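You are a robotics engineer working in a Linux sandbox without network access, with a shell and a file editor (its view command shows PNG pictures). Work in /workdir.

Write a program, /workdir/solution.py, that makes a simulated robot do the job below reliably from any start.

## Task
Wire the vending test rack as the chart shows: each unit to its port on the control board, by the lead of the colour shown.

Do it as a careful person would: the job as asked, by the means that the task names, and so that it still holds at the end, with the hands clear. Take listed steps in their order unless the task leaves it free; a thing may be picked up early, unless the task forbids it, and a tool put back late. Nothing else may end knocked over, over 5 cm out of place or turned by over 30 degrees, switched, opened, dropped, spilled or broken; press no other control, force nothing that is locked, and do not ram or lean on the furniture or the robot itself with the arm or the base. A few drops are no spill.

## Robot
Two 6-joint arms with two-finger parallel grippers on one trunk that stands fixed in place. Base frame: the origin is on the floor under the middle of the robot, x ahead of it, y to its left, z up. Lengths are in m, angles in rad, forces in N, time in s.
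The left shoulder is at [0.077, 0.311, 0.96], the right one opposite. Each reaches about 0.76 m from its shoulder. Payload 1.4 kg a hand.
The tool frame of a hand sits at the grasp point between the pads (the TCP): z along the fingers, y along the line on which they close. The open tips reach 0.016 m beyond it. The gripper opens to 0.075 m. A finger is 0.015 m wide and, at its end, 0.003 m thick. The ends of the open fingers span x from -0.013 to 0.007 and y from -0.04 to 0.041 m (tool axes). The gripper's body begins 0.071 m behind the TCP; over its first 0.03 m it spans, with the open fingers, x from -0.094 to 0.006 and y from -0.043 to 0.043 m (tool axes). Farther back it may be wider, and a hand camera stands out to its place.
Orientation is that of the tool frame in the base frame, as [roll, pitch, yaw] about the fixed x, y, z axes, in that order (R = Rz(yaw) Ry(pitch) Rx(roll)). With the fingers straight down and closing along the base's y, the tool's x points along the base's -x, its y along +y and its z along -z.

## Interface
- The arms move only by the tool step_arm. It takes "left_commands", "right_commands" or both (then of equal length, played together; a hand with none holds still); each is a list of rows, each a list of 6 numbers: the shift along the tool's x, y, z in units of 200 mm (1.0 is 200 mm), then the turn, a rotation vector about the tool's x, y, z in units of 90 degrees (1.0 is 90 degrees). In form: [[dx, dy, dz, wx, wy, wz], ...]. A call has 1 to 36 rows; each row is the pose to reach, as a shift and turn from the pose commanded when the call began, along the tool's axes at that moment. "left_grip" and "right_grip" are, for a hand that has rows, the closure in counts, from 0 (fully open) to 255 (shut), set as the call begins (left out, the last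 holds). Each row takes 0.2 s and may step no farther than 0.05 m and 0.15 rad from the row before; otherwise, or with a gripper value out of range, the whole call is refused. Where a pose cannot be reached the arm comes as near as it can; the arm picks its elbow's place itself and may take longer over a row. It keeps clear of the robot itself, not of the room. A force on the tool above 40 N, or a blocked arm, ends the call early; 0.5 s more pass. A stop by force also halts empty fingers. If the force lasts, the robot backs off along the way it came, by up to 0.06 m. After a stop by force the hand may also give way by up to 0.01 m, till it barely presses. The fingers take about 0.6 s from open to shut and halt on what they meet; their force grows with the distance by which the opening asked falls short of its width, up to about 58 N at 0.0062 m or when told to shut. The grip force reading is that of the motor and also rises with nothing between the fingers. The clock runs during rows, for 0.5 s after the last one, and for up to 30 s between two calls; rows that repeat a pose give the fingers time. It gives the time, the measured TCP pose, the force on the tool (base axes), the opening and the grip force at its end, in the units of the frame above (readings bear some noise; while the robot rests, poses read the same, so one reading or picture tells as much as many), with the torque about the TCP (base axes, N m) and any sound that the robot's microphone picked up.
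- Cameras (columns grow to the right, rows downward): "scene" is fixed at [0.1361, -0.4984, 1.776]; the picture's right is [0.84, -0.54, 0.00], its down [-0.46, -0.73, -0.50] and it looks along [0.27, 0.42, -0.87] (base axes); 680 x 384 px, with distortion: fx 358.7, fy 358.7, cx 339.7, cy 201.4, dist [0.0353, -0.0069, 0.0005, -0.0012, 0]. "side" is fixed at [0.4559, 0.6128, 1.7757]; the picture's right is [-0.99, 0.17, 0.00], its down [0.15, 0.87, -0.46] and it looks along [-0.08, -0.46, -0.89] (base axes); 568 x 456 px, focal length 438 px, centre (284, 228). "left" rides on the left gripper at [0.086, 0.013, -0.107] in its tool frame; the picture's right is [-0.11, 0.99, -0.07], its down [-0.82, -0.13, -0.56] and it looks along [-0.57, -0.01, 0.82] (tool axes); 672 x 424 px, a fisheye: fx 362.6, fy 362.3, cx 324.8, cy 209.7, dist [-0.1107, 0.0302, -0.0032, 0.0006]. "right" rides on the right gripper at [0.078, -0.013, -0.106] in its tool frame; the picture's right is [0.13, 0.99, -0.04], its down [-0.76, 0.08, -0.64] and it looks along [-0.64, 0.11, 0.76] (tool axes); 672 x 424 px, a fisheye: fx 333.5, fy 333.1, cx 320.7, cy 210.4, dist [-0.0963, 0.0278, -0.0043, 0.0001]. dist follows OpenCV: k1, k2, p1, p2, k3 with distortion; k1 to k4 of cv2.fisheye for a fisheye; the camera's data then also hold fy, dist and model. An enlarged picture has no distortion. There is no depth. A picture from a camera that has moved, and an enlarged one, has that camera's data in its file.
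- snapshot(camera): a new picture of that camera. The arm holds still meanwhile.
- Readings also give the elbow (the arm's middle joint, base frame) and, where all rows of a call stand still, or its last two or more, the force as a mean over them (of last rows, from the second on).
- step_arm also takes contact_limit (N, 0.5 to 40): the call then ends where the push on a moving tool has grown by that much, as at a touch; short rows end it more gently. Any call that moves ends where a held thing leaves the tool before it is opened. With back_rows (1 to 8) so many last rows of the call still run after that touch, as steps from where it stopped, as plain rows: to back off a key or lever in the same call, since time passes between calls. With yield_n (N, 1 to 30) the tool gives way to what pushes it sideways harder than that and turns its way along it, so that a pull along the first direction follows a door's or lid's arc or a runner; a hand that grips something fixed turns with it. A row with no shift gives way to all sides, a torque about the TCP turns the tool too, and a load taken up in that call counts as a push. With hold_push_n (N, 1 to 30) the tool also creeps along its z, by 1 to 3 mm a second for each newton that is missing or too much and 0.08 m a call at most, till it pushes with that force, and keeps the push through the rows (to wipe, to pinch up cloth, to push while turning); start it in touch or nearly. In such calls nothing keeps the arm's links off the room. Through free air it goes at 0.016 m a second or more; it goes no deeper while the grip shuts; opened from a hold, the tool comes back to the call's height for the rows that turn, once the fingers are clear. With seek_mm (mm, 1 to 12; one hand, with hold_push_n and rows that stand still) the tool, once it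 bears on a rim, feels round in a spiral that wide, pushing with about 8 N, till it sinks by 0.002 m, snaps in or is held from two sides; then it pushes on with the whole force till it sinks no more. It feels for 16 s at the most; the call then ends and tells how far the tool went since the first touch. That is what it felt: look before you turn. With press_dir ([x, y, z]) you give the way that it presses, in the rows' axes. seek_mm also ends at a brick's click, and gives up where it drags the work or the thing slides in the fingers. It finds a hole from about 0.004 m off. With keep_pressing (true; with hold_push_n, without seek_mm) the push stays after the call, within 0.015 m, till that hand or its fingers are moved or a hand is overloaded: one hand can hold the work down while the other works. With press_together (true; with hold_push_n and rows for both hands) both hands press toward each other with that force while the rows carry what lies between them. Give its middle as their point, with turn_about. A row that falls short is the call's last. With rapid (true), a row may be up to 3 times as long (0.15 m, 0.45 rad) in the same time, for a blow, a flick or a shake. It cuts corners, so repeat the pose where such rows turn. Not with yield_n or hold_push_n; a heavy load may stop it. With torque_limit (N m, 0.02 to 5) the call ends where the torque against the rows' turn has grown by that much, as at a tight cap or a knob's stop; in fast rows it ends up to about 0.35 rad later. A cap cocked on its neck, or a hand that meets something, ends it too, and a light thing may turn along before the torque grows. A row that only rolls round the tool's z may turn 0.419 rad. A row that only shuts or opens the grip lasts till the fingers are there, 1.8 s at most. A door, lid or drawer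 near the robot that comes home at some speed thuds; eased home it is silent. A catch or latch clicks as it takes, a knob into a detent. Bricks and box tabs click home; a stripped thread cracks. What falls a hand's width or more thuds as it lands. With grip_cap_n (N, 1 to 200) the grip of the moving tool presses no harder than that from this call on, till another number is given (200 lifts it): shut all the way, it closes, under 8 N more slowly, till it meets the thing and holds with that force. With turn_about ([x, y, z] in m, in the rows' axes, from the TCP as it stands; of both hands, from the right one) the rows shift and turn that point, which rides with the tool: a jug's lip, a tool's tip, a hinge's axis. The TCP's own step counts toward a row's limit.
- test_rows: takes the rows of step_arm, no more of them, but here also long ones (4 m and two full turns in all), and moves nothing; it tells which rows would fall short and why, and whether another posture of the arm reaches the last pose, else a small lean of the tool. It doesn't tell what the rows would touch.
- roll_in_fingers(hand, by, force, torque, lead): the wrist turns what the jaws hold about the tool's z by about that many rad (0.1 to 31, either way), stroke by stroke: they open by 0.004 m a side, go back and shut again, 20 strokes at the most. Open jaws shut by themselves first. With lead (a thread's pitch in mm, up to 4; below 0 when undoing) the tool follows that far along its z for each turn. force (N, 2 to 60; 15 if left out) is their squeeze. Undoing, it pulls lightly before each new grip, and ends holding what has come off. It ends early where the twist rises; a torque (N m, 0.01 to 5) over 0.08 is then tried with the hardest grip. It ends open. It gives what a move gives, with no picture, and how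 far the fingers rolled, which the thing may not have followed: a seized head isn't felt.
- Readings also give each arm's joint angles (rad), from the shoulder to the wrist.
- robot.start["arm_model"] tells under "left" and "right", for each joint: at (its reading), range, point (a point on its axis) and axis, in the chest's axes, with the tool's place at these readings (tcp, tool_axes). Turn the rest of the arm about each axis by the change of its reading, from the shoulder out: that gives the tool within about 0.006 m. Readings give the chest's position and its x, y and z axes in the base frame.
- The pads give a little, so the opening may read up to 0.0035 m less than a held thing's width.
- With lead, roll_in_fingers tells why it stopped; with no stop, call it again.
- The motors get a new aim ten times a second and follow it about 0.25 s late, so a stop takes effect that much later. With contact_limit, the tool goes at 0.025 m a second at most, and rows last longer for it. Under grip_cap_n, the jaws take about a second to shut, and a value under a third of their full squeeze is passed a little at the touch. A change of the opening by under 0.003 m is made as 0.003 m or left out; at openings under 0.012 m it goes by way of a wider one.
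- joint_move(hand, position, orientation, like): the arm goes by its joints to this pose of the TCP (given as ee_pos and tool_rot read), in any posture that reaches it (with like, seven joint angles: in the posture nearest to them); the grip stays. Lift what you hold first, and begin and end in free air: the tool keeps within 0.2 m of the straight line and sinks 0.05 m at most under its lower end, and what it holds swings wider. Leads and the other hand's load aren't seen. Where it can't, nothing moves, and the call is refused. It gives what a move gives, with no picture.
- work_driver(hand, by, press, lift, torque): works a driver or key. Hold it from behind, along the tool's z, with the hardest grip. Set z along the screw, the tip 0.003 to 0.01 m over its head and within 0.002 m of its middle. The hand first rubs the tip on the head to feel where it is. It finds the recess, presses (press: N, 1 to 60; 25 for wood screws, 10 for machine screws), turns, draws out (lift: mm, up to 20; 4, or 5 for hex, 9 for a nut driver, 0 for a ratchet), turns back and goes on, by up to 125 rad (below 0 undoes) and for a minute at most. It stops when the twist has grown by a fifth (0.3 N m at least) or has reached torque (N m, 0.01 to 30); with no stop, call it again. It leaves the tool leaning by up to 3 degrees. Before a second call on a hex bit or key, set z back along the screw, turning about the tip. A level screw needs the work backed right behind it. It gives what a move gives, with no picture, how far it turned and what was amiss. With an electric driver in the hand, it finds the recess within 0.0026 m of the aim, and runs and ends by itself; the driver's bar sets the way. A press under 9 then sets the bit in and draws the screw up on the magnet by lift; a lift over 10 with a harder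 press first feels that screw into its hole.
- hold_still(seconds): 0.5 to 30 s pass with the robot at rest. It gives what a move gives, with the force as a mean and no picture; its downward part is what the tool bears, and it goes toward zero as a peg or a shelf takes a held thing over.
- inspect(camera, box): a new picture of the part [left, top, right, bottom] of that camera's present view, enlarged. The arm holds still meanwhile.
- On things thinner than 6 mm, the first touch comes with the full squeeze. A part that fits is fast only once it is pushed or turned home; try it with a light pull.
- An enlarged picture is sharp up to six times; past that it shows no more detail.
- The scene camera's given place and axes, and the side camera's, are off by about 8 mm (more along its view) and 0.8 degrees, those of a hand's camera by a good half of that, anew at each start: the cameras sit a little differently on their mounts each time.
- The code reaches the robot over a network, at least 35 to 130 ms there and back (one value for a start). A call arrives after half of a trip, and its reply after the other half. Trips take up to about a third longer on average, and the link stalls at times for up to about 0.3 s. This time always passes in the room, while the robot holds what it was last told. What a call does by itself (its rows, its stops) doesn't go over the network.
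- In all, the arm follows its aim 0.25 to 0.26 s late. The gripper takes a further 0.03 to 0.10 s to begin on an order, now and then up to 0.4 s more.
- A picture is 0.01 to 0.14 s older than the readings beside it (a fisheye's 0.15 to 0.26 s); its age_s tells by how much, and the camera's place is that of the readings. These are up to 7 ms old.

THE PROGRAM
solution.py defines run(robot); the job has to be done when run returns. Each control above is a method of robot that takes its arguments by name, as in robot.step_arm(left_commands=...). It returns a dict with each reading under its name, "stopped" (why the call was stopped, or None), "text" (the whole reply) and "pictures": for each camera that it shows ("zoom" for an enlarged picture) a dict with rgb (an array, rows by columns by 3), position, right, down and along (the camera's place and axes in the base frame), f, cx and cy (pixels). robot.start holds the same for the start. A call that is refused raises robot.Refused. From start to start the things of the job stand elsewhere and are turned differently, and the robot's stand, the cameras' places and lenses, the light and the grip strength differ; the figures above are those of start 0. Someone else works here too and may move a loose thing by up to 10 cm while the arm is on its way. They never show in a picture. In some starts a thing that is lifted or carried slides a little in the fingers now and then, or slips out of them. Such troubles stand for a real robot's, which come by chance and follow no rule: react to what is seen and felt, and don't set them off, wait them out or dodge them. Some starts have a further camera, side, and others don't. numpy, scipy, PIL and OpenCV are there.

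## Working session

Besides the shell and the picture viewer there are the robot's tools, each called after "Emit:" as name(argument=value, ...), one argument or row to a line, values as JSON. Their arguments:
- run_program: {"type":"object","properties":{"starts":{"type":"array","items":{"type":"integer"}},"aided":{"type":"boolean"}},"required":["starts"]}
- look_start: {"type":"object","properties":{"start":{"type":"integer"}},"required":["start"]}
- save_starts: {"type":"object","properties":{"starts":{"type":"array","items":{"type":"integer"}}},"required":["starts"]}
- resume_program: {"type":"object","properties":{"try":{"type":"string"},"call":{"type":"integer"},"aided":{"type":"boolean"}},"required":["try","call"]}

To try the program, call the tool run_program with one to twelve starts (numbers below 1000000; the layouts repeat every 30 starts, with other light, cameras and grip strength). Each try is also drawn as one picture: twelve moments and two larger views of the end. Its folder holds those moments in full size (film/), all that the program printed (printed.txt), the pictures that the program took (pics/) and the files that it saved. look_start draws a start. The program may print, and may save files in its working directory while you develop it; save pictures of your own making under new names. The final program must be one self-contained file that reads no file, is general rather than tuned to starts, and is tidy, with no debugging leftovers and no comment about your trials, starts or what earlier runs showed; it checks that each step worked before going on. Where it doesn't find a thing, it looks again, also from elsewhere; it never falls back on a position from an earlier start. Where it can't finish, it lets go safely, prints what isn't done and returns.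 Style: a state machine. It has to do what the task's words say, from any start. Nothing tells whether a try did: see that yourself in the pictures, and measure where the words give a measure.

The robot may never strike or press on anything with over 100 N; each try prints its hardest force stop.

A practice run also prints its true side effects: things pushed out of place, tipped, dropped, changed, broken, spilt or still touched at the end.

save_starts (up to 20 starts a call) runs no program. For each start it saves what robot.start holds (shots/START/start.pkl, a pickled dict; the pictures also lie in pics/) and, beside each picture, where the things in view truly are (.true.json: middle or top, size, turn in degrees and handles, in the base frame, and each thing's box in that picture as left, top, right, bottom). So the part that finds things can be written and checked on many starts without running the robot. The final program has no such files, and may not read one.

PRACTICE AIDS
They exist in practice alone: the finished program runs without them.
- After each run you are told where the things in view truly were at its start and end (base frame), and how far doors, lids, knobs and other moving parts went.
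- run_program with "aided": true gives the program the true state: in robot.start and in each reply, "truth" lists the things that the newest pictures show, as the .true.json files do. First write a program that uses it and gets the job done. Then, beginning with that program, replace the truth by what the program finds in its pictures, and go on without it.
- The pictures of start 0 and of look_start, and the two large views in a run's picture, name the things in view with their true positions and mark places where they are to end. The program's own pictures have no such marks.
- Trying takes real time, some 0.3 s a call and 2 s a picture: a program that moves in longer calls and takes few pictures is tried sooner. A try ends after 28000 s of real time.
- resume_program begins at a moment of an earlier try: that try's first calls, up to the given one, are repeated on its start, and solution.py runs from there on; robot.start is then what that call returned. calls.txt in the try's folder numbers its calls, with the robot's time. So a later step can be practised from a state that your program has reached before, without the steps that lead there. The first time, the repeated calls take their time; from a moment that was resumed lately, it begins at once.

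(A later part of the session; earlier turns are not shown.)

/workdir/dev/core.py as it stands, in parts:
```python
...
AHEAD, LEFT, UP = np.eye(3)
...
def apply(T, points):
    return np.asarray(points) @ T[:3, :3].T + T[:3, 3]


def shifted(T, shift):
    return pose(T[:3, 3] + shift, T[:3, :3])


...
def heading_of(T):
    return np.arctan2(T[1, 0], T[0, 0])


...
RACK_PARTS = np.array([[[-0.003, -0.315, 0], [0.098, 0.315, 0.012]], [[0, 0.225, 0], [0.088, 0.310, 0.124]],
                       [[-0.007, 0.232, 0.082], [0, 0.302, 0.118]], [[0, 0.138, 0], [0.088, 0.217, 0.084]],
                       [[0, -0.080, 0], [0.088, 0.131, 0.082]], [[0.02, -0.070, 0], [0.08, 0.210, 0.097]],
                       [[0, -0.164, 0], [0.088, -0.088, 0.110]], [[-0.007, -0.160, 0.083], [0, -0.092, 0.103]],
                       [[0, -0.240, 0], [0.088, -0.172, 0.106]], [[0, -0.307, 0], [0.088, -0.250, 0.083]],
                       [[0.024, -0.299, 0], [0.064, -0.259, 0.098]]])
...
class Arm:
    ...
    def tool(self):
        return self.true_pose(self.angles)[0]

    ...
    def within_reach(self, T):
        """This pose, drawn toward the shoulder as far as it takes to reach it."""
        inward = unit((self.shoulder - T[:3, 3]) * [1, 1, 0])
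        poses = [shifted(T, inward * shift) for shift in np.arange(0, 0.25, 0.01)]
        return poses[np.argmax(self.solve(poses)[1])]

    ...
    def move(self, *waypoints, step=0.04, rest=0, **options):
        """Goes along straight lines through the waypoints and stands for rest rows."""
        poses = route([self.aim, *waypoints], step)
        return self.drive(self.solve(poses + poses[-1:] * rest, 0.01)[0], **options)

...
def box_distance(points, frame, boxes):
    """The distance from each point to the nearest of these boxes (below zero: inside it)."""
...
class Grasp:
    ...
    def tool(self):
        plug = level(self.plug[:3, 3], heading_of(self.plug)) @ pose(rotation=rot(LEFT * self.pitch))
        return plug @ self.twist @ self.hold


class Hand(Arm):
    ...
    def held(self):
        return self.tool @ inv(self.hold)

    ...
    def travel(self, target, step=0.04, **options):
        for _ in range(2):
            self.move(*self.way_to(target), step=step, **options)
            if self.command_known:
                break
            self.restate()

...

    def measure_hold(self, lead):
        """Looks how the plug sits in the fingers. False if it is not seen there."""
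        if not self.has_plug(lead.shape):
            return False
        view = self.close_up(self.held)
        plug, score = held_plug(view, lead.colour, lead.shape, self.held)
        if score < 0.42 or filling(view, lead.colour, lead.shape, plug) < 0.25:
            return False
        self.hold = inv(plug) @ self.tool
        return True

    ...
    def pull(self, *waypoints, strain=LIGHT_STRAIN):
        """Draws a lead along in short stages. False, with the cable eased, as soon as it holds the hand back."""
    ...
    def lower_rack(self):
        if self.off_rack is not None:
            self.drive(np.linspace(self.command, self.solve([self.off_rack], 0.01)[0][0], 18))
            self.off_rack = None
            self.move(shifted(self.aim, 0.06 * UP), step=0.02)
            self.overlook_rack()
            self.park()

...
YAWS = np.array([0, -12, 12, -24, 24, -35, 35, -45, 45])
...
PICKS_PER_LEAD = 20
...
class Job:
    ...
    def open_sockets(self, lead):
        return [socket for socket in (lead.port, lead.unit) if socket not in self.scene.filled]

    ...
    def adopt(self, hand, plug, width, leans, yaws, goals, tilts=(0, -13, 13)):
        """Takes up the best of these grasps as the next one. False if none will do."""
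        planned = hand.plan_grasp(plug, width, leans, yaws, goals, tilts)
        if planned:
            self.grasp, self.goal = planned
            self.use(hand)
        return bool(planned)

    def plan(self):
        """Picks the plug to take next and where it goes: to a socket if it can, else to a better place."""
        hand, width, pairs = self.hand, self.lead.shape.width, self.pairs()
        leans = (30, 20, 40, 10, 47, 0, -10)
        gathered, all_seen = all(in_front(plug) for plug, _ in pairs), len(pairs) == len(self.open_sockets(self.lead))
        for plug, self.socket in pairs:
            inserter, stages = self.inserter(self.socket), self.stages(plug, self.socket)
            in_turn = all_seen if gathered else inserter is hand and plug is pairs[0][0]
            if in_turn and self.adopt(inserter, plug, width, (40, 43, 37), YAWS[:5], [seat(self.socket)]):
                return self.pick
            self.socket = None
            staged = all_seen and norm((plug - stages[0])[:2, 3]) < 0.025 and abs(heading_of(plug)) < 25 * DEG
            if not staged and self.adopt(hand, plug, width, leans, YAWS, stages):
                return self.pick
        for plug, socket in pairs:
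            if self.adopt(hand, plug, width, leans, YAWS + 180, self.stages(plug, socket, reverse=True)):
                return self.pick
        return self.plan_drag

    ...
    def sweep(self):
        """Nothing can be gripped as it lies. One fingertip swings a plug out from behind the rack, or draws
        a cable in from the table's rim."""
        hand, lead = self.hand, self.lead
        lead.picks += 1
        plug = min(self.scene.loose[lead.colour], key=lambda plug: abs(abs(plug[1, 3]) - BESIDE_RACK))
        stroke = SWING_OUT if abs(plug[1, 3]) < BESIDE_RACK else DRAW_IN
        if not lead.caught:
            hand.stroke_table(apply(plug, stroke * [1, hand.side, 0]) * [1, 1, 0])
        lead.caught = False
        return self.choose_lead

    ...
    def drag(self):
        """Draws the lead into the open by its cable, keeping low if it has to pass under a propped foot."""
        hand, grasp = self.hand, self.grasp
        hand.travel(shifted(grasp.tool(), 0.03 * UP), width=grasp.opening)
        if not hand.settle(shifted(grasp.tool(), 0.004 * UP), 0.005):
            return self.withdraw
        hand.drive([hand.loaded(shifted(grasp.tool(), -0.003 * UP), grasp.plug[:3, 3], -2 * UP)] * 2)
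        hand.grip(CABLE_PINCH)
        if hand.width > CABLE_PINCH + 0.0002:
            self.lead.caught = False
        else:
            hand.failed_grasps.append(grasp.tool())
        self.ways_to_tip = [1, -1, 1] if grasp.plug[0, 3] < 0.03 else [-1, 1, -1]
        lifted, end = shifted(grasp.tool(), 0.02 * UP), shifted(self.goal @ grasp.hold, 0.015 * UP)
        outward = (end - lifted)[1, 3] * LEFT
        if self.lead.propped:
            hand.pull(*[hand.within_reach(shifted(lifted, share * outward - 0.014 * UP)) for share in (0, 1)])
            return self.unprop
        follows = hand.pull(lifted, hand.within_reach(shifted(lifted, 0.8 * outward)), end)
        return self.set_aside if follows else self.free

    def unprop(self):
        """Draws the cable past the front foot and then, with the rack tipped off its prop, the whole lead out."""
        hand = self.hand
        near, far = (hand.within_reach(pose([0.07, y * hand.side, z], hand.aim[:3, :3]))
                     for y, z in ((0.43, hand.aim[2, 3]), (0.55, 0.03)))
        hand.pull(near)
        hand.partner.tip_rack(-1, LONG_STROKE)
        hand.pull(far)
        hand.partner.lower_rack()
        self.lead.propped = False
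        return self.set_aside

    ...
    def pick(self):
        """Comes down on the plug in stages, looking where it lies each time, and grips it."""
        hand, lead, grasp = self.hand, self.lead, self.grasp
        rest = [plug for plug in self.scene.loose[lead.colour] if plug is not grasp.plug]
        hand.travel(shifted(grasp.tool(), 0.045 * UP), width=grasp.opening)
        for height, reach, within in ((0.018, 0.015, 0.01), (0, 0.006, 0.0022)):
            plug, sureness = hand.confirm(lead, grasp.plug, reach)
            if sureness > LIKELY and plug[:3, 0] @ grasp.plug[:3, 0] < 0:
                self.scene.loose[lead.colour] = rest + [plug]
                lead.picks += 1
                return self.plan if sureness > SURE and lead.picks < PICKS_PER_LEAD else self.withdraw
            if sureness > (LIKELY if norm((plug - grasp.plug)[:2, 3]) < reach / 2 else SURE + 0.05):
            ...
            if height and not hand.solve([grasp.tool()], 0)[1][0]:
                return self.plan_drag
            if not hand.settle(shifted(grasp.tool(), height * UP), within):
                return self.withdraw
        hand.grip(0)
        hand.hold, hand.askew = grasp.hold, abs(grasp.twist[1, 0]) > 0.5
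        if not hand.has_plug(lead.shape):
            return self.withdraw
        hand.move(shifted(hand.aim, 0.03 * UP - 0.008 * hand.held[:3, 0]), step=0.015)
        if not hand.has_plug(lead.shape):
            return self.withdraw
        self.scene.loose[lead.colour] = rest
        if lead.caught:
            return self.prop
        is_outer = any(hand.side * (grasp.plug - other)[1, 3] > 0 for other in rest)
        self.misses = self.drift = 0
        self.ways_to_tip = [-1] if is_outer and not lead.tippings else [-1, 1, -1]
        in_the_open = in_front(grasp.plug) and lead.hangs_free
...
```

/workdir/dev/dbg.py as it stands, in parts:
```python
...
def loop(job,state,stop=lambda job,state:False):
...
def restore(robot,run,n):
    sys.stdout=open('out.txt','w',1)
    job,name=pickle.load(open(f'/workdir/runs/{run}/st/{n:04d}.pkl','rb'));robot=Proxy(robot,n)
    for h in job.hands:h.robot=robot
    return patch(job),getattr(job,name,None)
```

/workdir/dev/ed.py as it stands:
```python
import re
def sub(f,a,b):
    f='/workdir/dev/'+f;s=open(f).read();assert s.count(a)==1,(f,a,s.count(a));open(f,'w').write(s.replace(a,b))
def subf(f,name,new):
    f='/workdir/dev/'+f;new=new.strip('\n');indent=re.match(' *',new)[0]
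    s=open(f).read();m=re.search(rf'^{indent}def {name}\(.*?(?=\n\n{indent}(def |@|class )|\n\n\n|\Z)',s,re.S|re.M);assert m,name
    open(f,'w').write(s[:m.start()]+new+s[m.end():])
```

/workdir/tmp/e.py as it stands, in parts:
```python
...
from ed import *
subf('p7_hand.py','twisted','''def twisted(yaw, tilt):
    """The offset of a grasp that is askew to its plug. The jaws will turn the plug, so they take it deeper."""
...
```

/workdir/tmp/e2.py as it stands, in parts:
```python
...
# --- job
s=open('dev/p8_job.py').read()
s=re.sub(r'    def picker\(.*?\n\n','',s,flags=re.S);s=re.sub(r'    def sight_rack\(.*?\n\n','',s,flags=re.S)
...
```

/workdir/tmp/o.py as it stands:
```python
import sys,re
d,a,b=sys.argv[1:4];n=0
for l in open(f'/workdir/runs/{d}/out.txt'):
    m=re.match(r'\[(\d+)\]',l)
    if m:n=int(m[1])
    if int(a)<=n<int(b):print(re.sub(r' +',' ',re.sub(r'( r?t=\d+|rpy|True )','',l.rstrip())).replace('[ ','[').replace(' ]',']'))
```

```bash
cd /workdir; grep -n "x = -0.0\|def land" -A1 dev/fallback_058.py dev/core_056.py | head; sed -n '/def land/,/return self.carry/p' dev/fallback_058.py; cd tmp; python3 land.py 059 060 061 062 063 064 065 066 2>&1 | tail -90
```

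```text
dev/fallback_058.py:1545:    def land(self):
dev/fallback_058.py-1546-        """Takes the hanging lead round the rack's end and lands its other plug in front."""
--
dev/core_056.py:1539:    def land(self):
dev/core_056.py-1540-        """Takes the hanging lead round the rack's end and lands its other plug in front."""
    def land(self):
        """Takes the hanging lead round the rack's end and lands its other plug in front."""
        hand, y = self.hand, 0.24 if self.socket else 0.28
        if not hand.has_plug(self.lead.shape):
            return self.recover
        lowered = hand.within_reach(pose([-0.04, hand.side * y, 0.24]) @ hold_at(40 * DEG))
        if (hand.move(hand.aloft(0.06, 0.41), hand.aloft(-0.02, 0.37), hand.aloft(-0.02, y), step=0.02, rest=5)
                or hand.move(lowered, step=0.012)):
            return self.recover
        self.scene.loose[self.lead.colour], self.lead.hangs_free = [], True
        return self.carry
direct thuds [('065/306@753', np.float64(-36.0), ''), ('066/6@691', np.float64(-20.1), '')]
b 065/68@1173 -87,101,27 g0,30 own 220 
b 065/68@1121 -167,291,175 g0,40 own 248 
r 066/66@1284 -124,-271,0 g45,30 own -243 
r 066/100@516 -98,-287,2 g0,40 own -243 
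r 066/126@886 -74,-273,6 g0,40 own -246 
r 066/38@931 -111,-225,-131 g0,40 own -262 L
r 066/70@508 -91,-291,-7 g0,40 own -243 
r 059/350@520 -85,-278,-4 g0,47 own -242 
r 059/354@459 -63,-282,-12 g0,47 own -318 
w 059/352@366 -60,-313,-12 g12,20 own -244 
w 059/349@342 -84,-299,-12 g0,30 own -243 
w 065/1@557 -242,-269,148 g0,30 own -191 CL
w 065/96@705 -51,-305,-5 g0,30 own -244 
w 065/325@318 -173,-148,-98 g45,40 own -236 
w 065/89@554 -59,-333,-20 g35,40 own -244 
w 066/126@637 -95,-265,-7 g12,40 own -246 
w 066/66@799 -73,-331,-72 g0,40 own -244 
w 066/38@760 -184,-331,142 g-12,10 own -341 L
w 066/68@772 -50,-292,-150 g-12,10 own -319 
w 059/355@310 -105,-270,-7 g24,30 own -312 
w 059/360@386 -45,-256,-27 g45,40 own -316 
w 065/38@928 -62,-256,-49 g0,40 own -313 
w 066/1@416 -55,-263,-30 g0,40 own -319 
w 066/70@368 -86,-254,-32 g12,40 own -313 
w 059/350@405 -54,-279,-32 g12,47 own -314 
w 059/351@363 -57,-269,-28 g12,47 own -316 
w 059/359@303 -57,-253,-29 g12,47 own -317 
w 065/359@466 -53,-236,-20 g12,47 own -314 
w 066/100@372 -53,-236,-20 g0,47 own -311 
y 065/89@333 -67,57,153 g0,10 own 251 
y 059/353@220 -87,310,24 g-35,30 own 243 
y 065/329@251 -76,306,-8 g-45,30 own 245 
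y 065/359@344 -201,-21,-68 g0,30 own 58 C
y 065/306@221 -97,295,13 g0,47 own 243 
y 065/6@260 -102,298,16 g0,47 own 243 
y 066/306@223 -98,290,14 g0,47 own 241 
y 066/6@255 -101,299,14 g0,47 own 241 
y 059/352@248 -60,341,88 g-45,40 own 311 
y 059/356@317 -72,239,32 g-45,40 own 314 
y 059/358@273 -90,219,2 g-24,40 own 314 
y 065/1@221 -49,262,29 g-24,40 own 314 
y 065/359@292 52,302,42 g180,40 own 319 
y 065/38@290 -28,207,13 g12,40 own 314 
y 065/89@278 161,241,104 g180,40 own 321 
y 066/1@219 -50,257,28 g-24,40 own 315 
y 066/98@345 -24,243,32 g-12,40 own 312 
y 059/350@250 -69,263,28 g-12,47 own 313 
y 065/68@316 -29,200,9 g0,47 own 314 
y 066/38@296 -36,203,9 g0,47 own 313 
y 066/68@319 -42,197,7 g0,47 own 315 
```

```bash
cd /workdir && python3 tmp/sum.py 048 055 056 059 065 066 067 2>/dev/null | sed -E 's/-{6,}/~/g' | grep -E "^0|l--+Pca" | grep -B1 -E "l--+Pca" | cut -c1-330
```

```text
065_start38 [1179] t=1482 rt=2466 FINISH red COINS 
    yellow@193: l~Ds l--PHFcL l--PcaeuR(CO,16) l---DFFFFT l<plan_prop>-DFFFFT l<plan_prop>-DFFT l<plan_prop>-DFT l<plan_prop>-DFT l<plan_prop>-Ds lPW lPcaeuR(B,16)
--
065_start68 [1303] t=1499 rt=2564 FINISH red COINS 
    yellow@213: l~Ds l--PHFcL l--PcaeuR(CO,14) l---DFFFFT l<plan_prop>-DFFFFT l<plan_prop>-Ds l<plan_prop>-Ds lPcaeuR(B,14)
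--
067_start38 [1177] t=1644 rt=2521 FINISH red COINS 
    yellow@192: l~Ds l--PHFcL l--PcaeuR(CO,14) l----DFFFFT l<plan_prop>-DFFFFT l<plan_prop>-DFFT l<plan_prop>-DFT l<plan_prop>-DFT l<plan_prop>-DFT l<plan_prop>-DFT l<plan_prop>-Ds lPcaXL lPcaeuR(B,14)
```

```bash
cd /workdir && python3 tmp/o.py 067_start66 304 700 | grep -v "tip_rack\|plan_grasp None" | cut -c1-170 | head -150
```

```text
[304] LOCATE white COINS
 sight_rack W [524.4 35. 736.2] [0.1 0.2 -0.1]
[308] PLAN white COINS ([153. -284.2 7.] [0. 2. -18.], [130.1 -351.7 7.] [0. 0. -18.])
 plan_grasp (twist [13. 0. 12.] hold [-8. 0. 12.6] [180. 30. 180.] open 0.036 plug [123.3 -354. 11.4] [3.1 4.1 -16.9], [-70. -315. 7.] [0. 0. -14.3])
[308] PICK white None
 confirm ([125.3 -354.7 0.] [-3.7 -1.1 -19.7], 0.91)
 settle [2.1 -1.5 1.2]
 confirm ([123.7 -351.9 1.6] [1.6 -0.2 -19.], 0.89)
 settle [1.2 -1.6 1.8]
[317] HOIST white None
 pull False [92. -348. 77.]
[321] FREE white None
 pull [108. -353. 51.]
 pull False [100. -379. 38.]
 pull [103. -354. 62.]
 pull False [101. -353. 65.]
 sight_rack W [525.4 32.9 735.6] [-0. 0.2 -0.7]
[358] FREE white None
[358] PUT_BACK white None ([152. -284.3 7.] [0. 2. -18.], [111.1 -350. 57.] [0. -1. -7.])
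 pull [117. -352. 16.]
[362] CHOOSE_LEAD white None ([152. -284.3 7.] [0. 2. -18.], [128.1 -350.7 10.] [0. -17. -6.])
[362] LOCATE white None
 sight_rack W [525. 34.7 737.2] [0.1 0.2 0.]
[366] PLAN_DRAG white None
 plan_grasp (twist -1.7] [0. 0. 28.] hold [-10.3 0. 11.] [180. 40. 180.] open 0.034 plug [-35.3 -286.7 3.5] [0. 0. -62.2], [20. -400. 12.] [0. 0. -56.6])
[376] PLAN_PROP white None
 plan_grasp (twist [13. 0. 12.] hold [-10.3 0. 11.] [180. 40. 180.] open 0.036 plug [124.8 -351.4 5.6] [2.6 11.3 -11.2], [60. -319. 7.] [0. 0. 82.])
[376] PICK white None
 confirm ([121.3 -353.4 5.] [-1.3 16.2 -9.7], 0.92)
 settle [1.7 -1. -3.7]
 confirm ([122.1 -353.5 4.8] [-4.4 16. -10.], 0.92)
 settle [-1.3 0.5 -0.9]
[383] PROP white None
 pull [56. -357. 29.]
 measure_hold w 0.0126 [-13.3 0.3 11.6] [-179.9 36.6 177.4]
 settle [-0.1 1. 1.4]
 settle [2.3 -5.6 1.5]
 sight_rack W [525.1 35.1 737.] [-0. 0.2 -0.7]
[442] DRAG white None ([153. -284.2 7.] [-0. 2. -17.], [65.3 -358.8 11.] [-0. -20. 51.])
 settle [-1.6 -0.2 -0.8]
 pull False [-35. -301. 23.]
[450] UNPROP white None
 pull False [-18. -316. 19.]
 pull False [-5. -333. 17.]
 sight_rack W [529.6 30.6 735.8] [-0. 0.2 0.9]
[486] SET_ASIDE white None
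 pull False [-18. -329. 19.]
[490] CHOOSE_LEAD white None ([139. -287.6 8.] [0. 7. -19.], [106. -347. 8.] [0. -3. 98.])
[490] LOCATE white None
 sight_rack W [529.1 32.4 736.] [0.1 0.2 1.7]
[494] PLAN white None ([139. -287.6 8.] [0. 7. -19.], [106. -347. 8.] [0. -3. 98.])
 plan_grasp (twist -1.] [-13. 0. -24.] hold [-10.3 0. 11.] [180. 40. 180.] open 0.036 plug [101.6 -347.9 8.1] [0.1 6.7 97.1], [-70. -315. 7.] [0. 0. -14.3])
[494] PICK white None
 confirm ([102.7 -348.9 4.1] [-2.3 1.8 100.4], 0.91)
 settle [-2.4 -1.4 -2.4]
 confirm ([101. -347.4 4.2] [-0.3 2.4 100.3], 0.87)
 settle [2.3 -0.9 1.4]
[503] HOIST white None
 pull False [43. -368. 197.]
[515] FREE white None
 pull [92. -361. 50.]
 pull [55. -449. 46.]
 pull [80. -395. 121.]
 pull False [73. -391. 151.]
 sight_rack W [529.3 30.9 735.3] [-0. 0.2 1.]
[558] FREE white None
 pull [63. -381. 52.]
 pull [50. -449. 43.]
 pull [61. -399. 125.]
 pull False [58. -394. 154.]
 sight_rack W [538. 40.8 741.9] [-0. 0.2 0.]
[593] FREE white None
 pull [63. -381. 53.]
 pull [54. -454. 45.]
 pull [62. -400. 126.]
 pull False [54. -392. 178.]
 sight_rack W [547.3 34.8 735.7] [-0. 0.2 -2.3]
[639] FREE white None
[639] PUT_BACK white None ([138.8 -279.1 8.] [0. 6. -17.], [68.8 -367.6 170.] [0. 15. 73.])
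 pull [98. -360. 21.]
[648] CHOOSE_LEAD white None ([137.8 -279.1 8.] [0. 6. -17.], [109.3 -351.1 7.] [0. 0. 102.])
[648] LOCATE white None
 sight_rack W [546.2 36.3 735.6] [0.1 0.2 -1.6]
[652] PLAN_DRAG white None
 plan_grasp (twist -1.7] [0. 0. 28.] hold [-5.5 0. 13.7] [180. 20. 180.] open 0.034 plug [34.6 -357.6 3.5] [0. 0. -36.4], [20. -400. 12.] [0. 0. -59.3])
[662] DRAG white None ([137.8 -279.1 8.] [0. 6. -17.], [109.3 -351.1 7.] [0. 0. 102.])
 settle [0.1 -1.2 1.1]
 pull [13. -382. 37.]
[677] SET_ASIDE white None
 pull [15. -382. 26.]
[680] CHOOSE_LEAD white None ([137.8 -279.1 8.] [0. 6. -17.], [92. -401.8 7.] [0. 0. 71.])
[680] LOCATE white None
 sight_rack W [546.7 36. 736.4] [0.1 0.2 -1.6]
[684] PLAN white None ([137.8 -279.1 8.] [0. 6. -17.], [92. -401.8 7.] [0. 0. 71.])
 plan_grasp (twist [-13. 0. 0.] hold [-8. 0. 12.6] [180. 30. 180.] open 0.036 plug [90.2 -400.6 6.5] [0.9 3.1 69.7], [-70. -315. 7.] [0. 0. -14.3])
[684] PICK white None
 confirm ([89.2 -401.7 3.6] [-0.3 -1.8 71.3], 0.94)
 settle [3.2 1.3 -0.]
 confirm ([89.1 -401.7 3.4] [-3.5 -1.2 71.1], 0.92)
 settle [0.8 -0.5 0.8]
[692] HOIST white None
 pull False [47. -407. 165.]
```

```bash
cd /workdir && for r in 063_start96 064_start306 064_start66 065_start36 065_start96 065_start306 066_start6 066_start306 066_start126 066_start66 067_start6 067_start126 067_start306 067_start66; do [ -f runs/$r/out.txt ] || continue; echo "== $r"; awk '/ PROP white/{p=1;t=""} p&&/tip_rack/{t=$0;next} p{if(t!=""){print t;t=""};print} /CHOOSE_LEAD/{p=0}' runs/$r/out.txt | sed -E 's/t=[0-9]+ rt=[0-9]+ //; s/rpy//g; s/ +/ /g' | grep -v "measure_hold\|SET_ASIDE" | cut -c1-130 | tr '\n' ';' | sed 's/;\[/\n[/g'; echo; done
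```

```text
== 063_start96
[206] PROP white None ; pull True [ 60. -358. 35.]; tip_rack 20.0 [ 49.1 253.7 145.4] lag 0.043 [17. -1. -2.] 0.0123; settle True [-0.3 0.4 0.6]; settle True [ 1. -5. -1.4]; RACK up ([0.519, 0.084, 0.821], -93.0, 19); sight_rack True W [485.9 92. 747.3] [ 0. 0.1 -3.2]
[257] DRAG white None ([ 137.7 -297.8 10. ] [ 0. -15. 52.], [ 68.1 -326.5 7. ] [ 0. -1. 89.]); settle True [0.8 1.4 1. ]; pull True [ 13. -409. 37.]
[269] UNPROP white None ; pull True [ 91. -430. 33.]; tip_rack 18.0 [ 59.4 247.7 142.5] lag 0.048 [11. 0. -1.] 0.0123; pull True [ 89. -551. 34.]; RACK up ([0.522, 0.083, 0.818], -93.0, 14); sight_rack True W [484.1 87.9 744.8] [ 0. 0.1 -3.6]; pull True [ 17. -410. 22.]
[315] CHOOSE_LEAD white None ([ 24.9 -342.8 7. ] [ 0. 0. 117.], [ 171.6 -391.2 7. ] [ 0. 0. 34.]);
== 064_start306
[126] PROP white None ; pull True [ 59. -358. 34.]; tip_rack 26.0 [ 72.7 252.4 138.8] lag 0.106 [15. 0. 3.] 0.012; settle True [1.7 3. 1.9]; settle False [ 2.6 -12.1 0.8]; RACK up ([0.572, 0.03, 0.804], -90.0, 7); sight_rack True W [524.8 33.6 735.1] [-0.1 0.1 -0.7]
[177] CHOOSE_LEAD white None ([ 151. -284.3 7. ] [ 0. 1. -18.], [ 67.1 -351.8 9. ] [ 0. -12. 61.])
[200] PROP white None ; pull True [ 58. -359. 32.]; tip_rack 26.0 [ 58.7 252.9 147.8] lag 0.075 [15. 0. 0.] 0.0124; settle True [-0. 0.3 1.4]; settle True [-0.6 0.5 -1.6]; RACK up ([0.564, 0.031, 0.808], -90.0, 14); sight_rack True W [524.4 37. 737. ] [-0.1 0.1 -0.7]
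[248] DRAG white None ([ 153. -286.2 8. ] [ 0. 0. -17.], [ 66.6 -320.8 8. ] [ 0. -1. 82.]); settle True [-1. 0.2 -0.4]; pull True [ 8. -394. 36.]
[261] UNPROP white None ; pull True [ 89. -429. 31.]; tip_rack 19.0 [ 54.7 250.6 144.6] lag 0.048 [11. -1. 1.] 0.0122; pull True [ 89. -550. 31.]; RACK up ([0.559, 0.03, 0.809], -91.0, 16); sight_rack True W [523.7 33.5 734.6] [-0.1 0.1 -0.9]; pull True [ 8. -396. 18.]
[310] CHOOSE_LEAD white None ([ 174.1 -293.9 7. ] [ 0. -1. 22.], [ 107. -341.1 7. ] [ 0. 0. 43.]);
== 064_start66
[128] PROP white None ; pull True [ 59. -360. 33.]; tip_rack 26.0 [ 75. 252. 137.7] lag 0.107 [21. -1. 1.] 0.0118; settle True [ 0.4 -0.3 0.7]; settle False [ 1.4 -8.5 -3.2]; RACK up ([0.574, 0.03, 0.804], -91.0, 5); sight_rack True W [525.5 34.5 736.4] [-0. 0.2 -0.7]
[177] CHOOSE_LEAD white None ([ 153. -284.2 7. ] [ 0. 1. -17.], [ 67.9 -337.7 7. ] [ 0. -2. 75.])
[199] PROP white None ; pull True [ 59. -360. 35.]; tip_rack 26.0 [ 82.8 252. 132.1] lag 0.120 [19. 1. -1.] 0.0125; settle True [ 1.2 0.1 -0.3]; settle False [ 0.3 -15.9 -4.8]; RACK up ([0.575, 0.03, 0.803], -90.0, 4); sight_rack True W [525.8 33. 735.4] [-0. 0.2 -0.5]
[238] CHOOSE_LEAD white None ([ 148. -286. 7.] [ 0. 2. -18.], [ 63. -337. 7.] [ 0. -3. 76.])
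[261] PROP white None ; pull True [ 59. -360. 34.]; tip_rack 26.0 [ 82. 251.9 134.5] lag 0.117 [19. 1. 0.] 0.0121; settle True [-1.4 1.4 -0. ]; settle False [ -1.4 -12.1 -1.5]; RACK up ([0.577, 0.03, 0.802], -90.0, 3); sight_rack True W [525. 32.6 734.7] [-0. 0.2 -0.4]
[301] CHOOSE_LEAD white None ([ 147. -287. 7.] [ 0. 1. -18.], [ 63. -340. 9.] [-0. -9. 66.])
[322] PROP white None ; pull True [ 58. -359. 34.]; tip_rack 26.0 [ 81.6 252.5 134.7] lag 0.115 [20. 0. 1.] 0.0118; settle True [-0.8 0.6 1.4]; settle False [ -0.1 -12.4 -0.1]; RACK up ([0.574, 0.03, 0.804], -90.0, 5); sight_rack True W [525.8 32.7 735.3] [-0. 0.2 -0.3]
[363] CHOOSE_LEAD white None ([ 147. -287. 7.] [ 0. 2. -18.], [ 63. -341. 9.] [ 0. -10. 63.])
[386] PROP white None ; pull True [ 57. -360. 33.]; tip_rack 26.0 [ 83.2 252.5 133.7] lag 0.118 [16. 2. 0.] 0.0123; settle True [ 0.6 -0. 1.3]; settle False [ -0.3 -11.6 -1.8]; RACK up ([0.576, 0.03, 0.803], -90.0, 3); sight_rack True W [525.7 32.6 735.5] [-0. 0.2 -0.2]
[427] CHOOSE_LEAD white None ([ 147. -287. 7.] [ 0. 2. -18.], [ 66. -340. 9.] [ 0. -10. 64.]);
== 065_start36
[402] PROP white None ; pull True [ 58. -357. 31.]; tip_rack 27.0 [ 52.5 251.8 150.8] lag 0.069 [15. -1. 1.] 0.0122; settle True [0.5 0.9 0. ]; settle True [-0.1 0.9 -0.9]; sight_rack True W [525.1 37.2 732.6] [-0. 0.1 -0.6]
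[456] DRAG white None ([ 145. -287. 8.] [ 0. 0. -19.], [ 61. -323. 8.] [ 0. -1. 82.]); settle True [-0.6 -0.9 -1.5]; pull True [ 12. -389. 38.]
[468] UNPROP white None ; pull True [ 84. -429. 28.]; tip_rack 22.0 [ 50.5 251.4 147.7] lag 0.053 [13. -2. 1.] 0.0119; pull True [ 90. -549. 32.]; sight_rack True W [527.1 33.5 730.2] [-0. 0.1 -0.2]; pull True [ 15. -392. 19.]
[517] CHOOSE_LEAD white None ([ 185. -294. 7.] [ 0. 0. 22.], [ 142. -423. 7.] [ 0. -2. -8.]);
== 065_start96

== 065_start306
[381] PROP white None ; pull True [ 60. -359. 33.]; tip_rack 27.0 [ 53. 251.5 149.9] lag 0.070 [9. 1. 0.] 0.012; settle True [1.2 1. 2.1]; settle False [ 3.9 -10.8 1.7]; sight_rack True W [525.1 34.8 736.2] [-0.1 0.1 -0.5]
[436] CHOOSE_LEAD white None ([ 146. -286. 7.] [ 0. 3. -18.], [ 55. -358. 11.] [ 0. -22. 43.])
[457] PROP white None ; pull True [ 58. -360. 31.]; tip_rack 25.0 [ 8.8 259.1 140.5] lag 0.019 [ 4. -2. 2.] 0.0122; settle True [-0.6 0.9 -1.9]; settle False [ -1.8 -15.4 -1.3]; sight_rack True W [525.4 32.9 734.9] [-0.1 0.1 -0.3]
[500] CHOOSE_LEAD white None ([ 146. -286. 8.] [ 0. 3. -18.], [ 60. -337. 10.] [ 0. -13. 67.])
[522] PROP white None ; pull True [ 58. -362. 33.]; tip_rack 30.0 [ 49.4 251.4 153.9] lag 0.073 [7. 0. 0.] 0.012; settle True [ 0.1 1.3 -2.2]; settle True [ 0.2 0.4 -0.9]; sight_rack True W [526.8 35.7 737.1] [-0.1 0.1 -0.1]
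[570] DRAG white None ([ 145. -286. 8.] [ 0. 0. -18.], [ 61. -320. 8.] [ 0. -1. 81.]); settle True [-1.5 1.1 -1.2]; pull True [ 9. -395. 38.]
[583] UNPROP white None ; pull True [ 88. -429. 30.]; pull False [ 89. -469. 20.]; sight_rack True W [519.8 32.1 732.5] [-0.1 0.1 -0.3]; pull True [ 11. -397. 21.]
[613] CHOOSE_LEAD white None ([ 120. -254. 8.] [ 0. 8. 47.], [ 109. -315. 7.] [ 0. -1. 50.]);
== 066_start6
[414] PROP white None ; pull True [ 60. -356. 32.]; tip_rack 29.0 [ 51. 251.4 148.9] lag 0.076 [14. -1. 3.] 0.0118; settle True [-0.9 0.3 0.6]; settle False [ 2.1 -19.2 0.6]; sight_rack True W [526.9 33.8 732.1] [-0. 0.2 -0.3]
[469] CHOOSE_LEAD white None ([ 146. -286. 8.] [ 0. 3. -19.], [ 70. -353. 11.] [ 0. -18. 43.])
[510] PROP white None ; pull True [ 60. -360. 35.]; tip_rack 27.0 [ 51.9 251.4 148.9] lag 0.070 [14. -2. 4.] 0.0118; settle True [-2.5 1.2 0.2]; settle True [-1.5 1.4 -1.8]; sight_rack True W [526.6 37.2 734.4] [-0. 0.2 -0.2]
[559] DRAG white None ([ 146. -288. 7.] [ 0. 0. -19.], [ 58. -323. 7.] [-0. -1. 79.]); settle True [-0.9 1. -0.8]; pull True [ 8. -394. 37.]
[571] UNPROP white None ; pull True [ 88. -427. 29.]; pull False [ 84. -445. 21.]; sight_rack True W [515.3 34. 731.5] [-0. 0.2 -2.3]; pull True [ 11. -394. 20.]
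[600] CHOOSE_LEAD white None ([ 118.2 -211.7 7. ] [ 0. 0. 77.], [ 98.6 -334.9 8. ] [ 0. -5. 59.]);
== 066_start306
[386] PROP white None ; pull True [ 61. -359. 32.]
[399] LAY_DOWN white None 
[402] CHOOSE_LEAD white None ([ 146. -286. 7.] [ 0. 3. -19.], [ 98. -337. 12.] [ -0. -25. 40.])
[423] PROP white None ; pull True [ 58. -358. 32.]; tip_rack 28.0 [ 54. 253.5 148.7] lag 0.076 [17. -3. 3.] 0.012; settle True [-0.6 0.7 3.3]; settle True [1.3 1.3 0.6]; sight_rack True W [525. 37.3 738.8] [-0.1 0.1 -0.6]
[476] DRAG white None ([ 146. -288. 8.] [ 0. 0. -18.], [ 62. -323. 8.] [ 0. -1. 82.]); settle True [-0.6 0.6 2.2]; pull True [ 9. -395. 38.]
[489] UNPROP white None ; pull True [ 89. -430. 31.]; tip_rack 21.0 [ 57.7 248.8 142.5] lag 0.059 [12. -1. 3.] 0.0122; pull True [ 90. -550. 33.]; sight_rack True W [524.5 32.6 735.8] [-0.1 0.1 -0.6]; pull True [ 8. -397. 19.]
[537] CHOOSE_LEAD white None ([ 161. -290. 7.] [ 0. -2. 25.], [ 97. -334. 7.] [ 0. 0. 51.]);
== 066_start126
[498] PROP white None ; pull True [ 58. -358. 35.]; tip_rack 21.0 [ 57.9 254.3 142.8] lag 0.058 [13. -1. 1.] 0.0117; settle True [-0.9 0.6 0.7]; settle True [-0.8 -0.4 -1.9]; sight_rack True W [492.8 91.2 742.7] [-0. 0.1 -3.2]
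[549] DRAG white None ([ 116. -304. 7.] [ 0. 1. 14.], [ 65.1 -325.7 7. ] [ 0. -1. 90.]); settle True [ 0.6 -0.2 1.4]; pull True [ 13. -392. 39.]
[560] UNPROP white None ; pull True [ 80. -426. 29.]; tip_rack 17.0 [ 65.5 250.1 144. ] lag 0.053 [ 8. 2. -1.] 0.0122; pull True [ 87. -547. 26.]; sight_rack False W [492.8 91.2 742.7] [-0. 0.1 -3.2]; sight_rack True W [515. 86.2 739.5] [-0. 0.1 1.6]; pull True [ 16. -391. 23.]
[607] CHOOSE_LEAD white None ([ 172.1 -339.2 7. ] [ 0. 1. 40.], [ 145.6 -369.7 7. ] [ 0. 0. 27.]);
== 066_start66
[490] PROP white None ; pull True [ 57. -359. 32.]; tip_rack 28.0 [ 53.2 251.6 147.8] lag 0.080 [11. 1. 3.] 0.0123; settle True [-0.7 1.7 -0. ]; settle False [ 1.7 -13. -1.2]; sight_rack True W [528.4 32.8 735.2] [-0. 0.1 -0.1]
[543] CHOOSE_LEAD white None ([ 145. -286. 7.] [ 0. 3. -18.], [ 76. -336. 11.] [ 0. -18. 57.])
[622] PROP white None ; pull True [ 55. -359. 30.]; tip_rack 28.0 [ 54.4 251.7 148.2] lag 0.077 [15. -1. 5.] 0.0122; settle True [-1.7 -0.4 1.4]; settle True [ 1.3 -0.5 2.6]; sight_rack True W [527.9 36.3 737.7] [-0. 0.1 -0.1]
[673] DRAG white None ([ 146. -287. 8.] [ 0. 0. -18.], [ 65. -326. 8.] [ 0. -1. 81.]); settle True [-1.7 -0.7 0. ]; pull True [ 14. -392. 39.]
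[689] UNPROP white None ; pull True [ 83. -421. 28.]; tip_rack 21.0 [ 59.3 249.4 145.1] lag 0.062 [ 7. -0. 3.] 0.0121; pull True [ 90. -550. 34.]; sight_rack False W [527.9 36.3 737.7] [-0. 0.1 -0.1]; sight_rack True W [558. 30.6 733.4] [-0. 0.2 6.4]; pull True [ 17. -391. 21.]
[741] CHOOSE_LEAD white None ([ 179.7 -287.1 7. ] [ 0. 0. 19.], [ 125. -319.6 8. ] [ 0. 5. -135.]);
== 067_start6
[389] PROP white None ; pull True [ 60. -356. 35.]; tip_rack 28.0 [ 53.7 252. 149.9] lag 0.081 [8. 0. 3.] 0.0116; settle True [-0.2 -0.4 0.7]; settle True [ 1.5 -5.4 -0.5]; sight_rack True W [526.3 37.3 734. ] [-0. 0.2 -0.5]
[446] DRAG white None ([ 153. -285.2 7. ] [ 0. 0. -18.], [ 67.7 -328.7 8. ] [ 0. -2. 82.]); settle True [-0.7 -0.3 -0.4]; pull True [ -46. -390. 18.]
[455] UNPROP white None ; pull True [ 68. -430. 19.]; tip_rack 23.0 [ 55.5 250.7 146.4] lag 0.067 [16. -3. 2.] 0.012; pull True [ 70. -549. 34.]; sight_rack True W [526.3 33.8 732. ] [-0. 0.2 -0.5]; pull True [ 14. -393. 19.]
[504] CHOOSE_LEAD white None ([ 191.4 -307.6 7. ] [ 0. 0. 17.], [ 129.7 -380.7 7. ] [ 0. 0. 20.]);
== 067_start126
[375] PROP white None ; pull True [ 57. -356. 34.]; tip_rack 25.0 [ 49. 253.4 145.6] lag 0.055 [3. 1. 2.] 0.012; settle True [-0. -0.2 -0.4]; settle False [ 2.6 -7.6 -0.1]; sight_rack True W [451.2 87.4 733. ] [ 0. 0.1 -0.7]
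[433] CHOOSE_LEAD white None ([ 158.7 -275.4 9. ] [ 0. -8. 9.], [ 78.5 -328.2 7. ] [ 0. -1. 94.])
[454] PROP white None ; pull True [ 71. -347. 13.]; tip_rack 21.0 [ 47.6 252.6 142.9] lag 0.046 [ 8. -1. 1.] 0.0117; settle True [-1.7 -0.6 -1.5]; settle True [ 0.8 -0.3 0.4]; sight_rack True W [470.9 89.8 743. ] [ 0. 0.1 -1.9]
[494] DRAG white None ([ 162.6 -274.2 9. ] [ 0. -8. 9.], [ 72.3 -322.4 7. ] [ 0. -1. 94.]); settle True [-1. -0.1 1.7]; pull True [ -39. -393. 17.]
[503] UNPROP white None ; pull True [ 67. -431. 19.]; tip_rack 17.0 [ 56.8 253.1 139. ] lag 0.046 [ 6. 1. -1.] 0.012; pull True [ 68. -551. 29.]; sight_rack True W [469.2 86.1 740.7] [ 0. 0.1 -2.2]; pull True [ 8. -396. 20.]
[544] CHOOSE_LEAD white None ([ 160.2 -318.3 9. ] [ 0. -6. 34.], [ 129.1 -403.5 13. ] [ -0. -22. 37.]);
== 067_start306
[383] PROP white None ; pull True [ 60. -357. 34.]; tip_rack 28.0 [ 50.5 251.7 148.4] lag 0.073 [5. 1. 4.] 0.012; settle True [-0.3 -0.3 -0.6]; settle True [ 0.7 -4.9 -0.8]; sight_rack True W [524. 37.2 736.5] [-0. 0.1 -0.9]
[440] DRAG white None ([ 153. -285.2 8. ] [ 0. 0. -18.], [ 65.7 -327.8 8. ] [ 0. -2. 82.]); settle True [1.4 0.4 1.5]; pull True [ -44. -390. 16.]
[449] UNPROP white None ; pull True [ 68. -428. 19.]; tip_rack 20.0 [ 56.6 250.5 143.3] lag 0.057 [16. -2. 1.] 0.0124; pull True [ 69. -549. 31.]; sight_rack True W [523. 33.9 733.9] [-0. 0.1 -1.1]; pull True [ 15. -392. 19.]
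[497] CHOOSE_LEAD white None ([ 196.6 -319.5 7. ] [ 0. 0. 17.], [ 142.4 -423.5 8. ] [ 0. -7. 15.]);
== 067_start66
[383] PROP white None ; pull True [ 56. -357. 29.]; tip_rack 29.0 [ 51.5 252.4 149.2] lag 0.077 [8. 1. 4.] 0.0118; settle True [-0.1 1. 1.4]; settle True [ 2.3 -5.6 1.5]; sight_rack True W [525.1 35.1 737. ] [-0. 0.2 -0.7]
[442] DRAG white None ([ 153. -284.2 7. ] [ -0. 2. -17.], [ 65.3 -358.8 11. ] [ -0. -20. 51.]); settle True [-1.6 -0.2 -0.8]; pull False [ -35. -301. 23.]
[450] UNPROP white None ; pull False [ -18. -316. 19.]; tip_rack 23.0 [ 23.1 260. 140.1] lag 0.036 [ 6. -1. 6.] 0.0116; pull False [ -5. -333. 17.]; sight_rack True W [529.6 30.6 735.8] [-0. 0.2 0.9]; pull False [ -18. -329. 19.]
[490] CHOOSE_LEAD white None ([ 139. -287.6 8. ] [ 0. 7. -19.], [ 106. -347. 8.] [ 0. -3. 98.]);
```

```bash
cd /workdir/dev
python3 - <<'E'
from ed import *
sub('p8_job.py','''        if self.lead.propped:
            hand.pull(*[hand.within_reach(shifted(lifted, share * outward - 0.014 * UP)) for share in (0, 1)])
            return self.unprop
        follows = hand.pull(lifted, hand.within_reach(shifted(lifted, 0.8 * outward)), end)
        return self.set_aside if follows else self.free
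''','''        if lead.propped:
            lead.propped = False
            follows = hand.pull(*[hand.within_reach(shifted(lifted, share * outward - 0.014 * UP)) for share in (0, 1)])
            return self.unprop if follows else self.put_back
        follows = hand.pull(lifted, hand.within_reach(shifted(lifted, 0.8 * outward)), end)
        return self.set_aside if follows or len(self.open_sockets(lead)) == 1 else self.free
''')
sub('p8_job.py','''        hand, grasp = self.hand, self.grasp
        hand.travel(shifted(grasp.tool(), 0.03 * UP), width=grasp.opening)''','''        hand, lead, grasp = self.hand, self.lead, self.grasp
        hand.travel(shifted(grasp.tool(), 0.03 * UP), width=grasp.opening)''')
sub('p8_job.py','''            self.lead.caught = False
        else:''','''            lead.caught = False
        else:''')
sub('p8_job.py','''        hand.partner.lower_rack()
        self.lead.propped = False
        return self.set_aside''','''        hand.partner.lower_rack()
        return self.set_aside''')
sub('p8_job.py','''        hand.move(shifted(hand.aim, 0.03 * UP - 0.008 * hand.held[:3, 0]), step=0.015)
''','''        hand.lift_plug(lead.shape)
''')
sub('p7_hand.py','''    def measure_hold(self, lead):''','''    def lift_plug(self, shape):
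        """Raises the plug that was just gripped. If its nose is under the rack's rim, that is drawn out first."""
        backs = np.arange(0, 0.035, 0.004)[:, None] * -self.held[:3, 0] * [1, 1, 0]
        back = backs[np.argmax(box_distance(apply(self.held, shape.tip) + backs, np.eye(4), RACK_PARTS) > 0.012)]
        self.move(shifted(self.aim, back), shifted(self.aim, back + 0.03 * UP - 0.008 * self.held[:3, 0]), step=0.015)

    def measure_hold(self, lead):''')
sub('p8_job.py','''            if not staged and self.adopt(hand, plug, width, leans, YAWS, stages):
                return self.pick
''','''            if not staged and self.adopt(hand, plug, width, leans, YAWS, stages):
                return self.pick
            hemmed_in = gathered and plug[0, 3] > -0.045 and abs(heading_of(plug)) < np.pi / 2
            if hemmed_in and self.lead.picks < PICKS_PER_LEAD / 2:
                return self.plan_drag
''')
E
sh build.sh; awk 'length>120' core.py; python3 -c "import core"; sed -n '/^def between/,/^def sample/p' p1_geom.py | head -40; ls ../runs/067_start38/st | grep -E "029|030"
cat > ../solution.py <<'E'
import sys,time
sys.path.insert(0,'/workdir/dev')
import dbg,core
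def run(robot):
    job,state=dbg.restore(robot,'067_start38',301)
    dbg.loop(job,job.plan,lambda job,state:job.lead.colour=='red')
E
```

```text
def between(A, B, step, turn_step):
    """Evenly spaced poses from A (left out) to B."""
    shift, turn = difference(A, B)
    count = int(max(1, np.ceil(norm(shift) / step), np.ceil(norm(turn) / turn_step)))
    return [pose(A[:3, 3] + shift * k / count, rot(turn * k / count) @ A[:3, :3]) for k in range(1, count + 1)]


def route(waypoints, step):
    return [T for A, B in zip(waypoints, waypoints[1:]) for T in between(A, B, step, 0.13)]


def norm(vectors):
    return np.linalg.norm(vectors, axis=-1)


def unit(vectors):
    return vectors / np.maximum(norm(vectors), 1e-12)[..., None]


def wrap(angle):
    return (angle + np.pi) % (2 * np.pi) - np.pi


def heading_of(T):
    return np.arctan2(T[1, 0], T[0, 0])


def level(position, heading):
    return pose(position, rot(UP * heading))


def ramp(values, low, high):
    return np.clip((values - low) / (high - low), 0, 1)


def tool_axes(heading, lean, side=0.0):
    """Fingers down with the camera behind them, leant forward, tipped sideways and turned to a heading."""
    return rot(UP * heading) @ rot([side, 0, 0]) @ rot([0, -lean, 0]) @ np.diag([-1.0, 1.0, -1.0])


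0030.pkl
0291.pkl
0294.pkl
0297.pkl
0301.pkl
0308.pkl
1030.pkl
```

Emit:
resume_program(
  try="067_start38",
  call=301,
  aided=true,
)

```text
start 38: the program ran to its end; ended at 725 s after 290 calls; force stops 0; side effects: none; picture: runs/068_start38/film.png
truly, at the start (base frame, m): yellow lead middle [0.696, 0.332, 0.736]; yellow plug middle [0.804, 0.328, 0.74], turned -111.0 degrees; yellow plug middle [0.779, 0.263, 0.74], turned -111.0 degrees; blue lead middle [0.425, 0.111, 0.736]; blue plug middle [0.507, 0.145, 0.74], turned -91.0 degrees; blue plug middle [0.506, 0.075, 0.74], turned -91.0 degrees; green lead middle [0.427, -0.12, 0.736]; green plug middle [0.509, -0.086, 0.74], turned -91.0 degrees; green plug middle [0.508, -0.156, 0.74], turned -91.0 degrees; white lead middle [0.683, -0.268, 0.736]; white plug middle [0.789, -0.227, 0.74], turned -87.0 degrees; white plug middle [0.793, -0.297, 0.74], turned -87.0 degrees; red lead middle [0.645, -0.521, 0.733]; red plug middle [0.748, -0.458, 0.74], turned -75.0 degrees; red plug middle [0.766, -0.526, 0.74], turned -75.0 degrees
truly, at the end (base frame, m): yellow lead middle [0.46, 0.188, 0.754]; yellow plug middle [0.547, 0.286, 0.778], turned -91.0 degrees; yellow plug middle [0.544, 0.086, 0.778], turned -92.0 degrees; blue lead middle [0.465, 0.163, 0.768]; blue plug middle [0.546, 0.196, 0.778], turned -91.0 degrees; blue plug middle [0.545, 0.126, 0.778], turned -91.0 degrees; green lead middle [0.46, -0.071, 0.767]; green plug middle [0.541, -0.038, 0.778], turned -91.0 degrees; green plug middle [0.54, -0.108, 0.778], turned -91.0 degrees; white lead middle [0.454, -0.062, 0.757]; white plug middle [0.541, 0.044, 0.778], turned -90.0 degrees; white plug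 middle [0.537, -0.189, 0.778], turned -91.0 degrees; red lead middle [0.645, -0.521, 0.733]; red plug middle [0.748, -0.458, 0.74], turned -75.0 degrees; red plug middle [0.766, -0.526, 0.74], turned -75.0 degrees; vending test rack middle [0.604, 0.018, 0.796], turned -91.0 degrees
```

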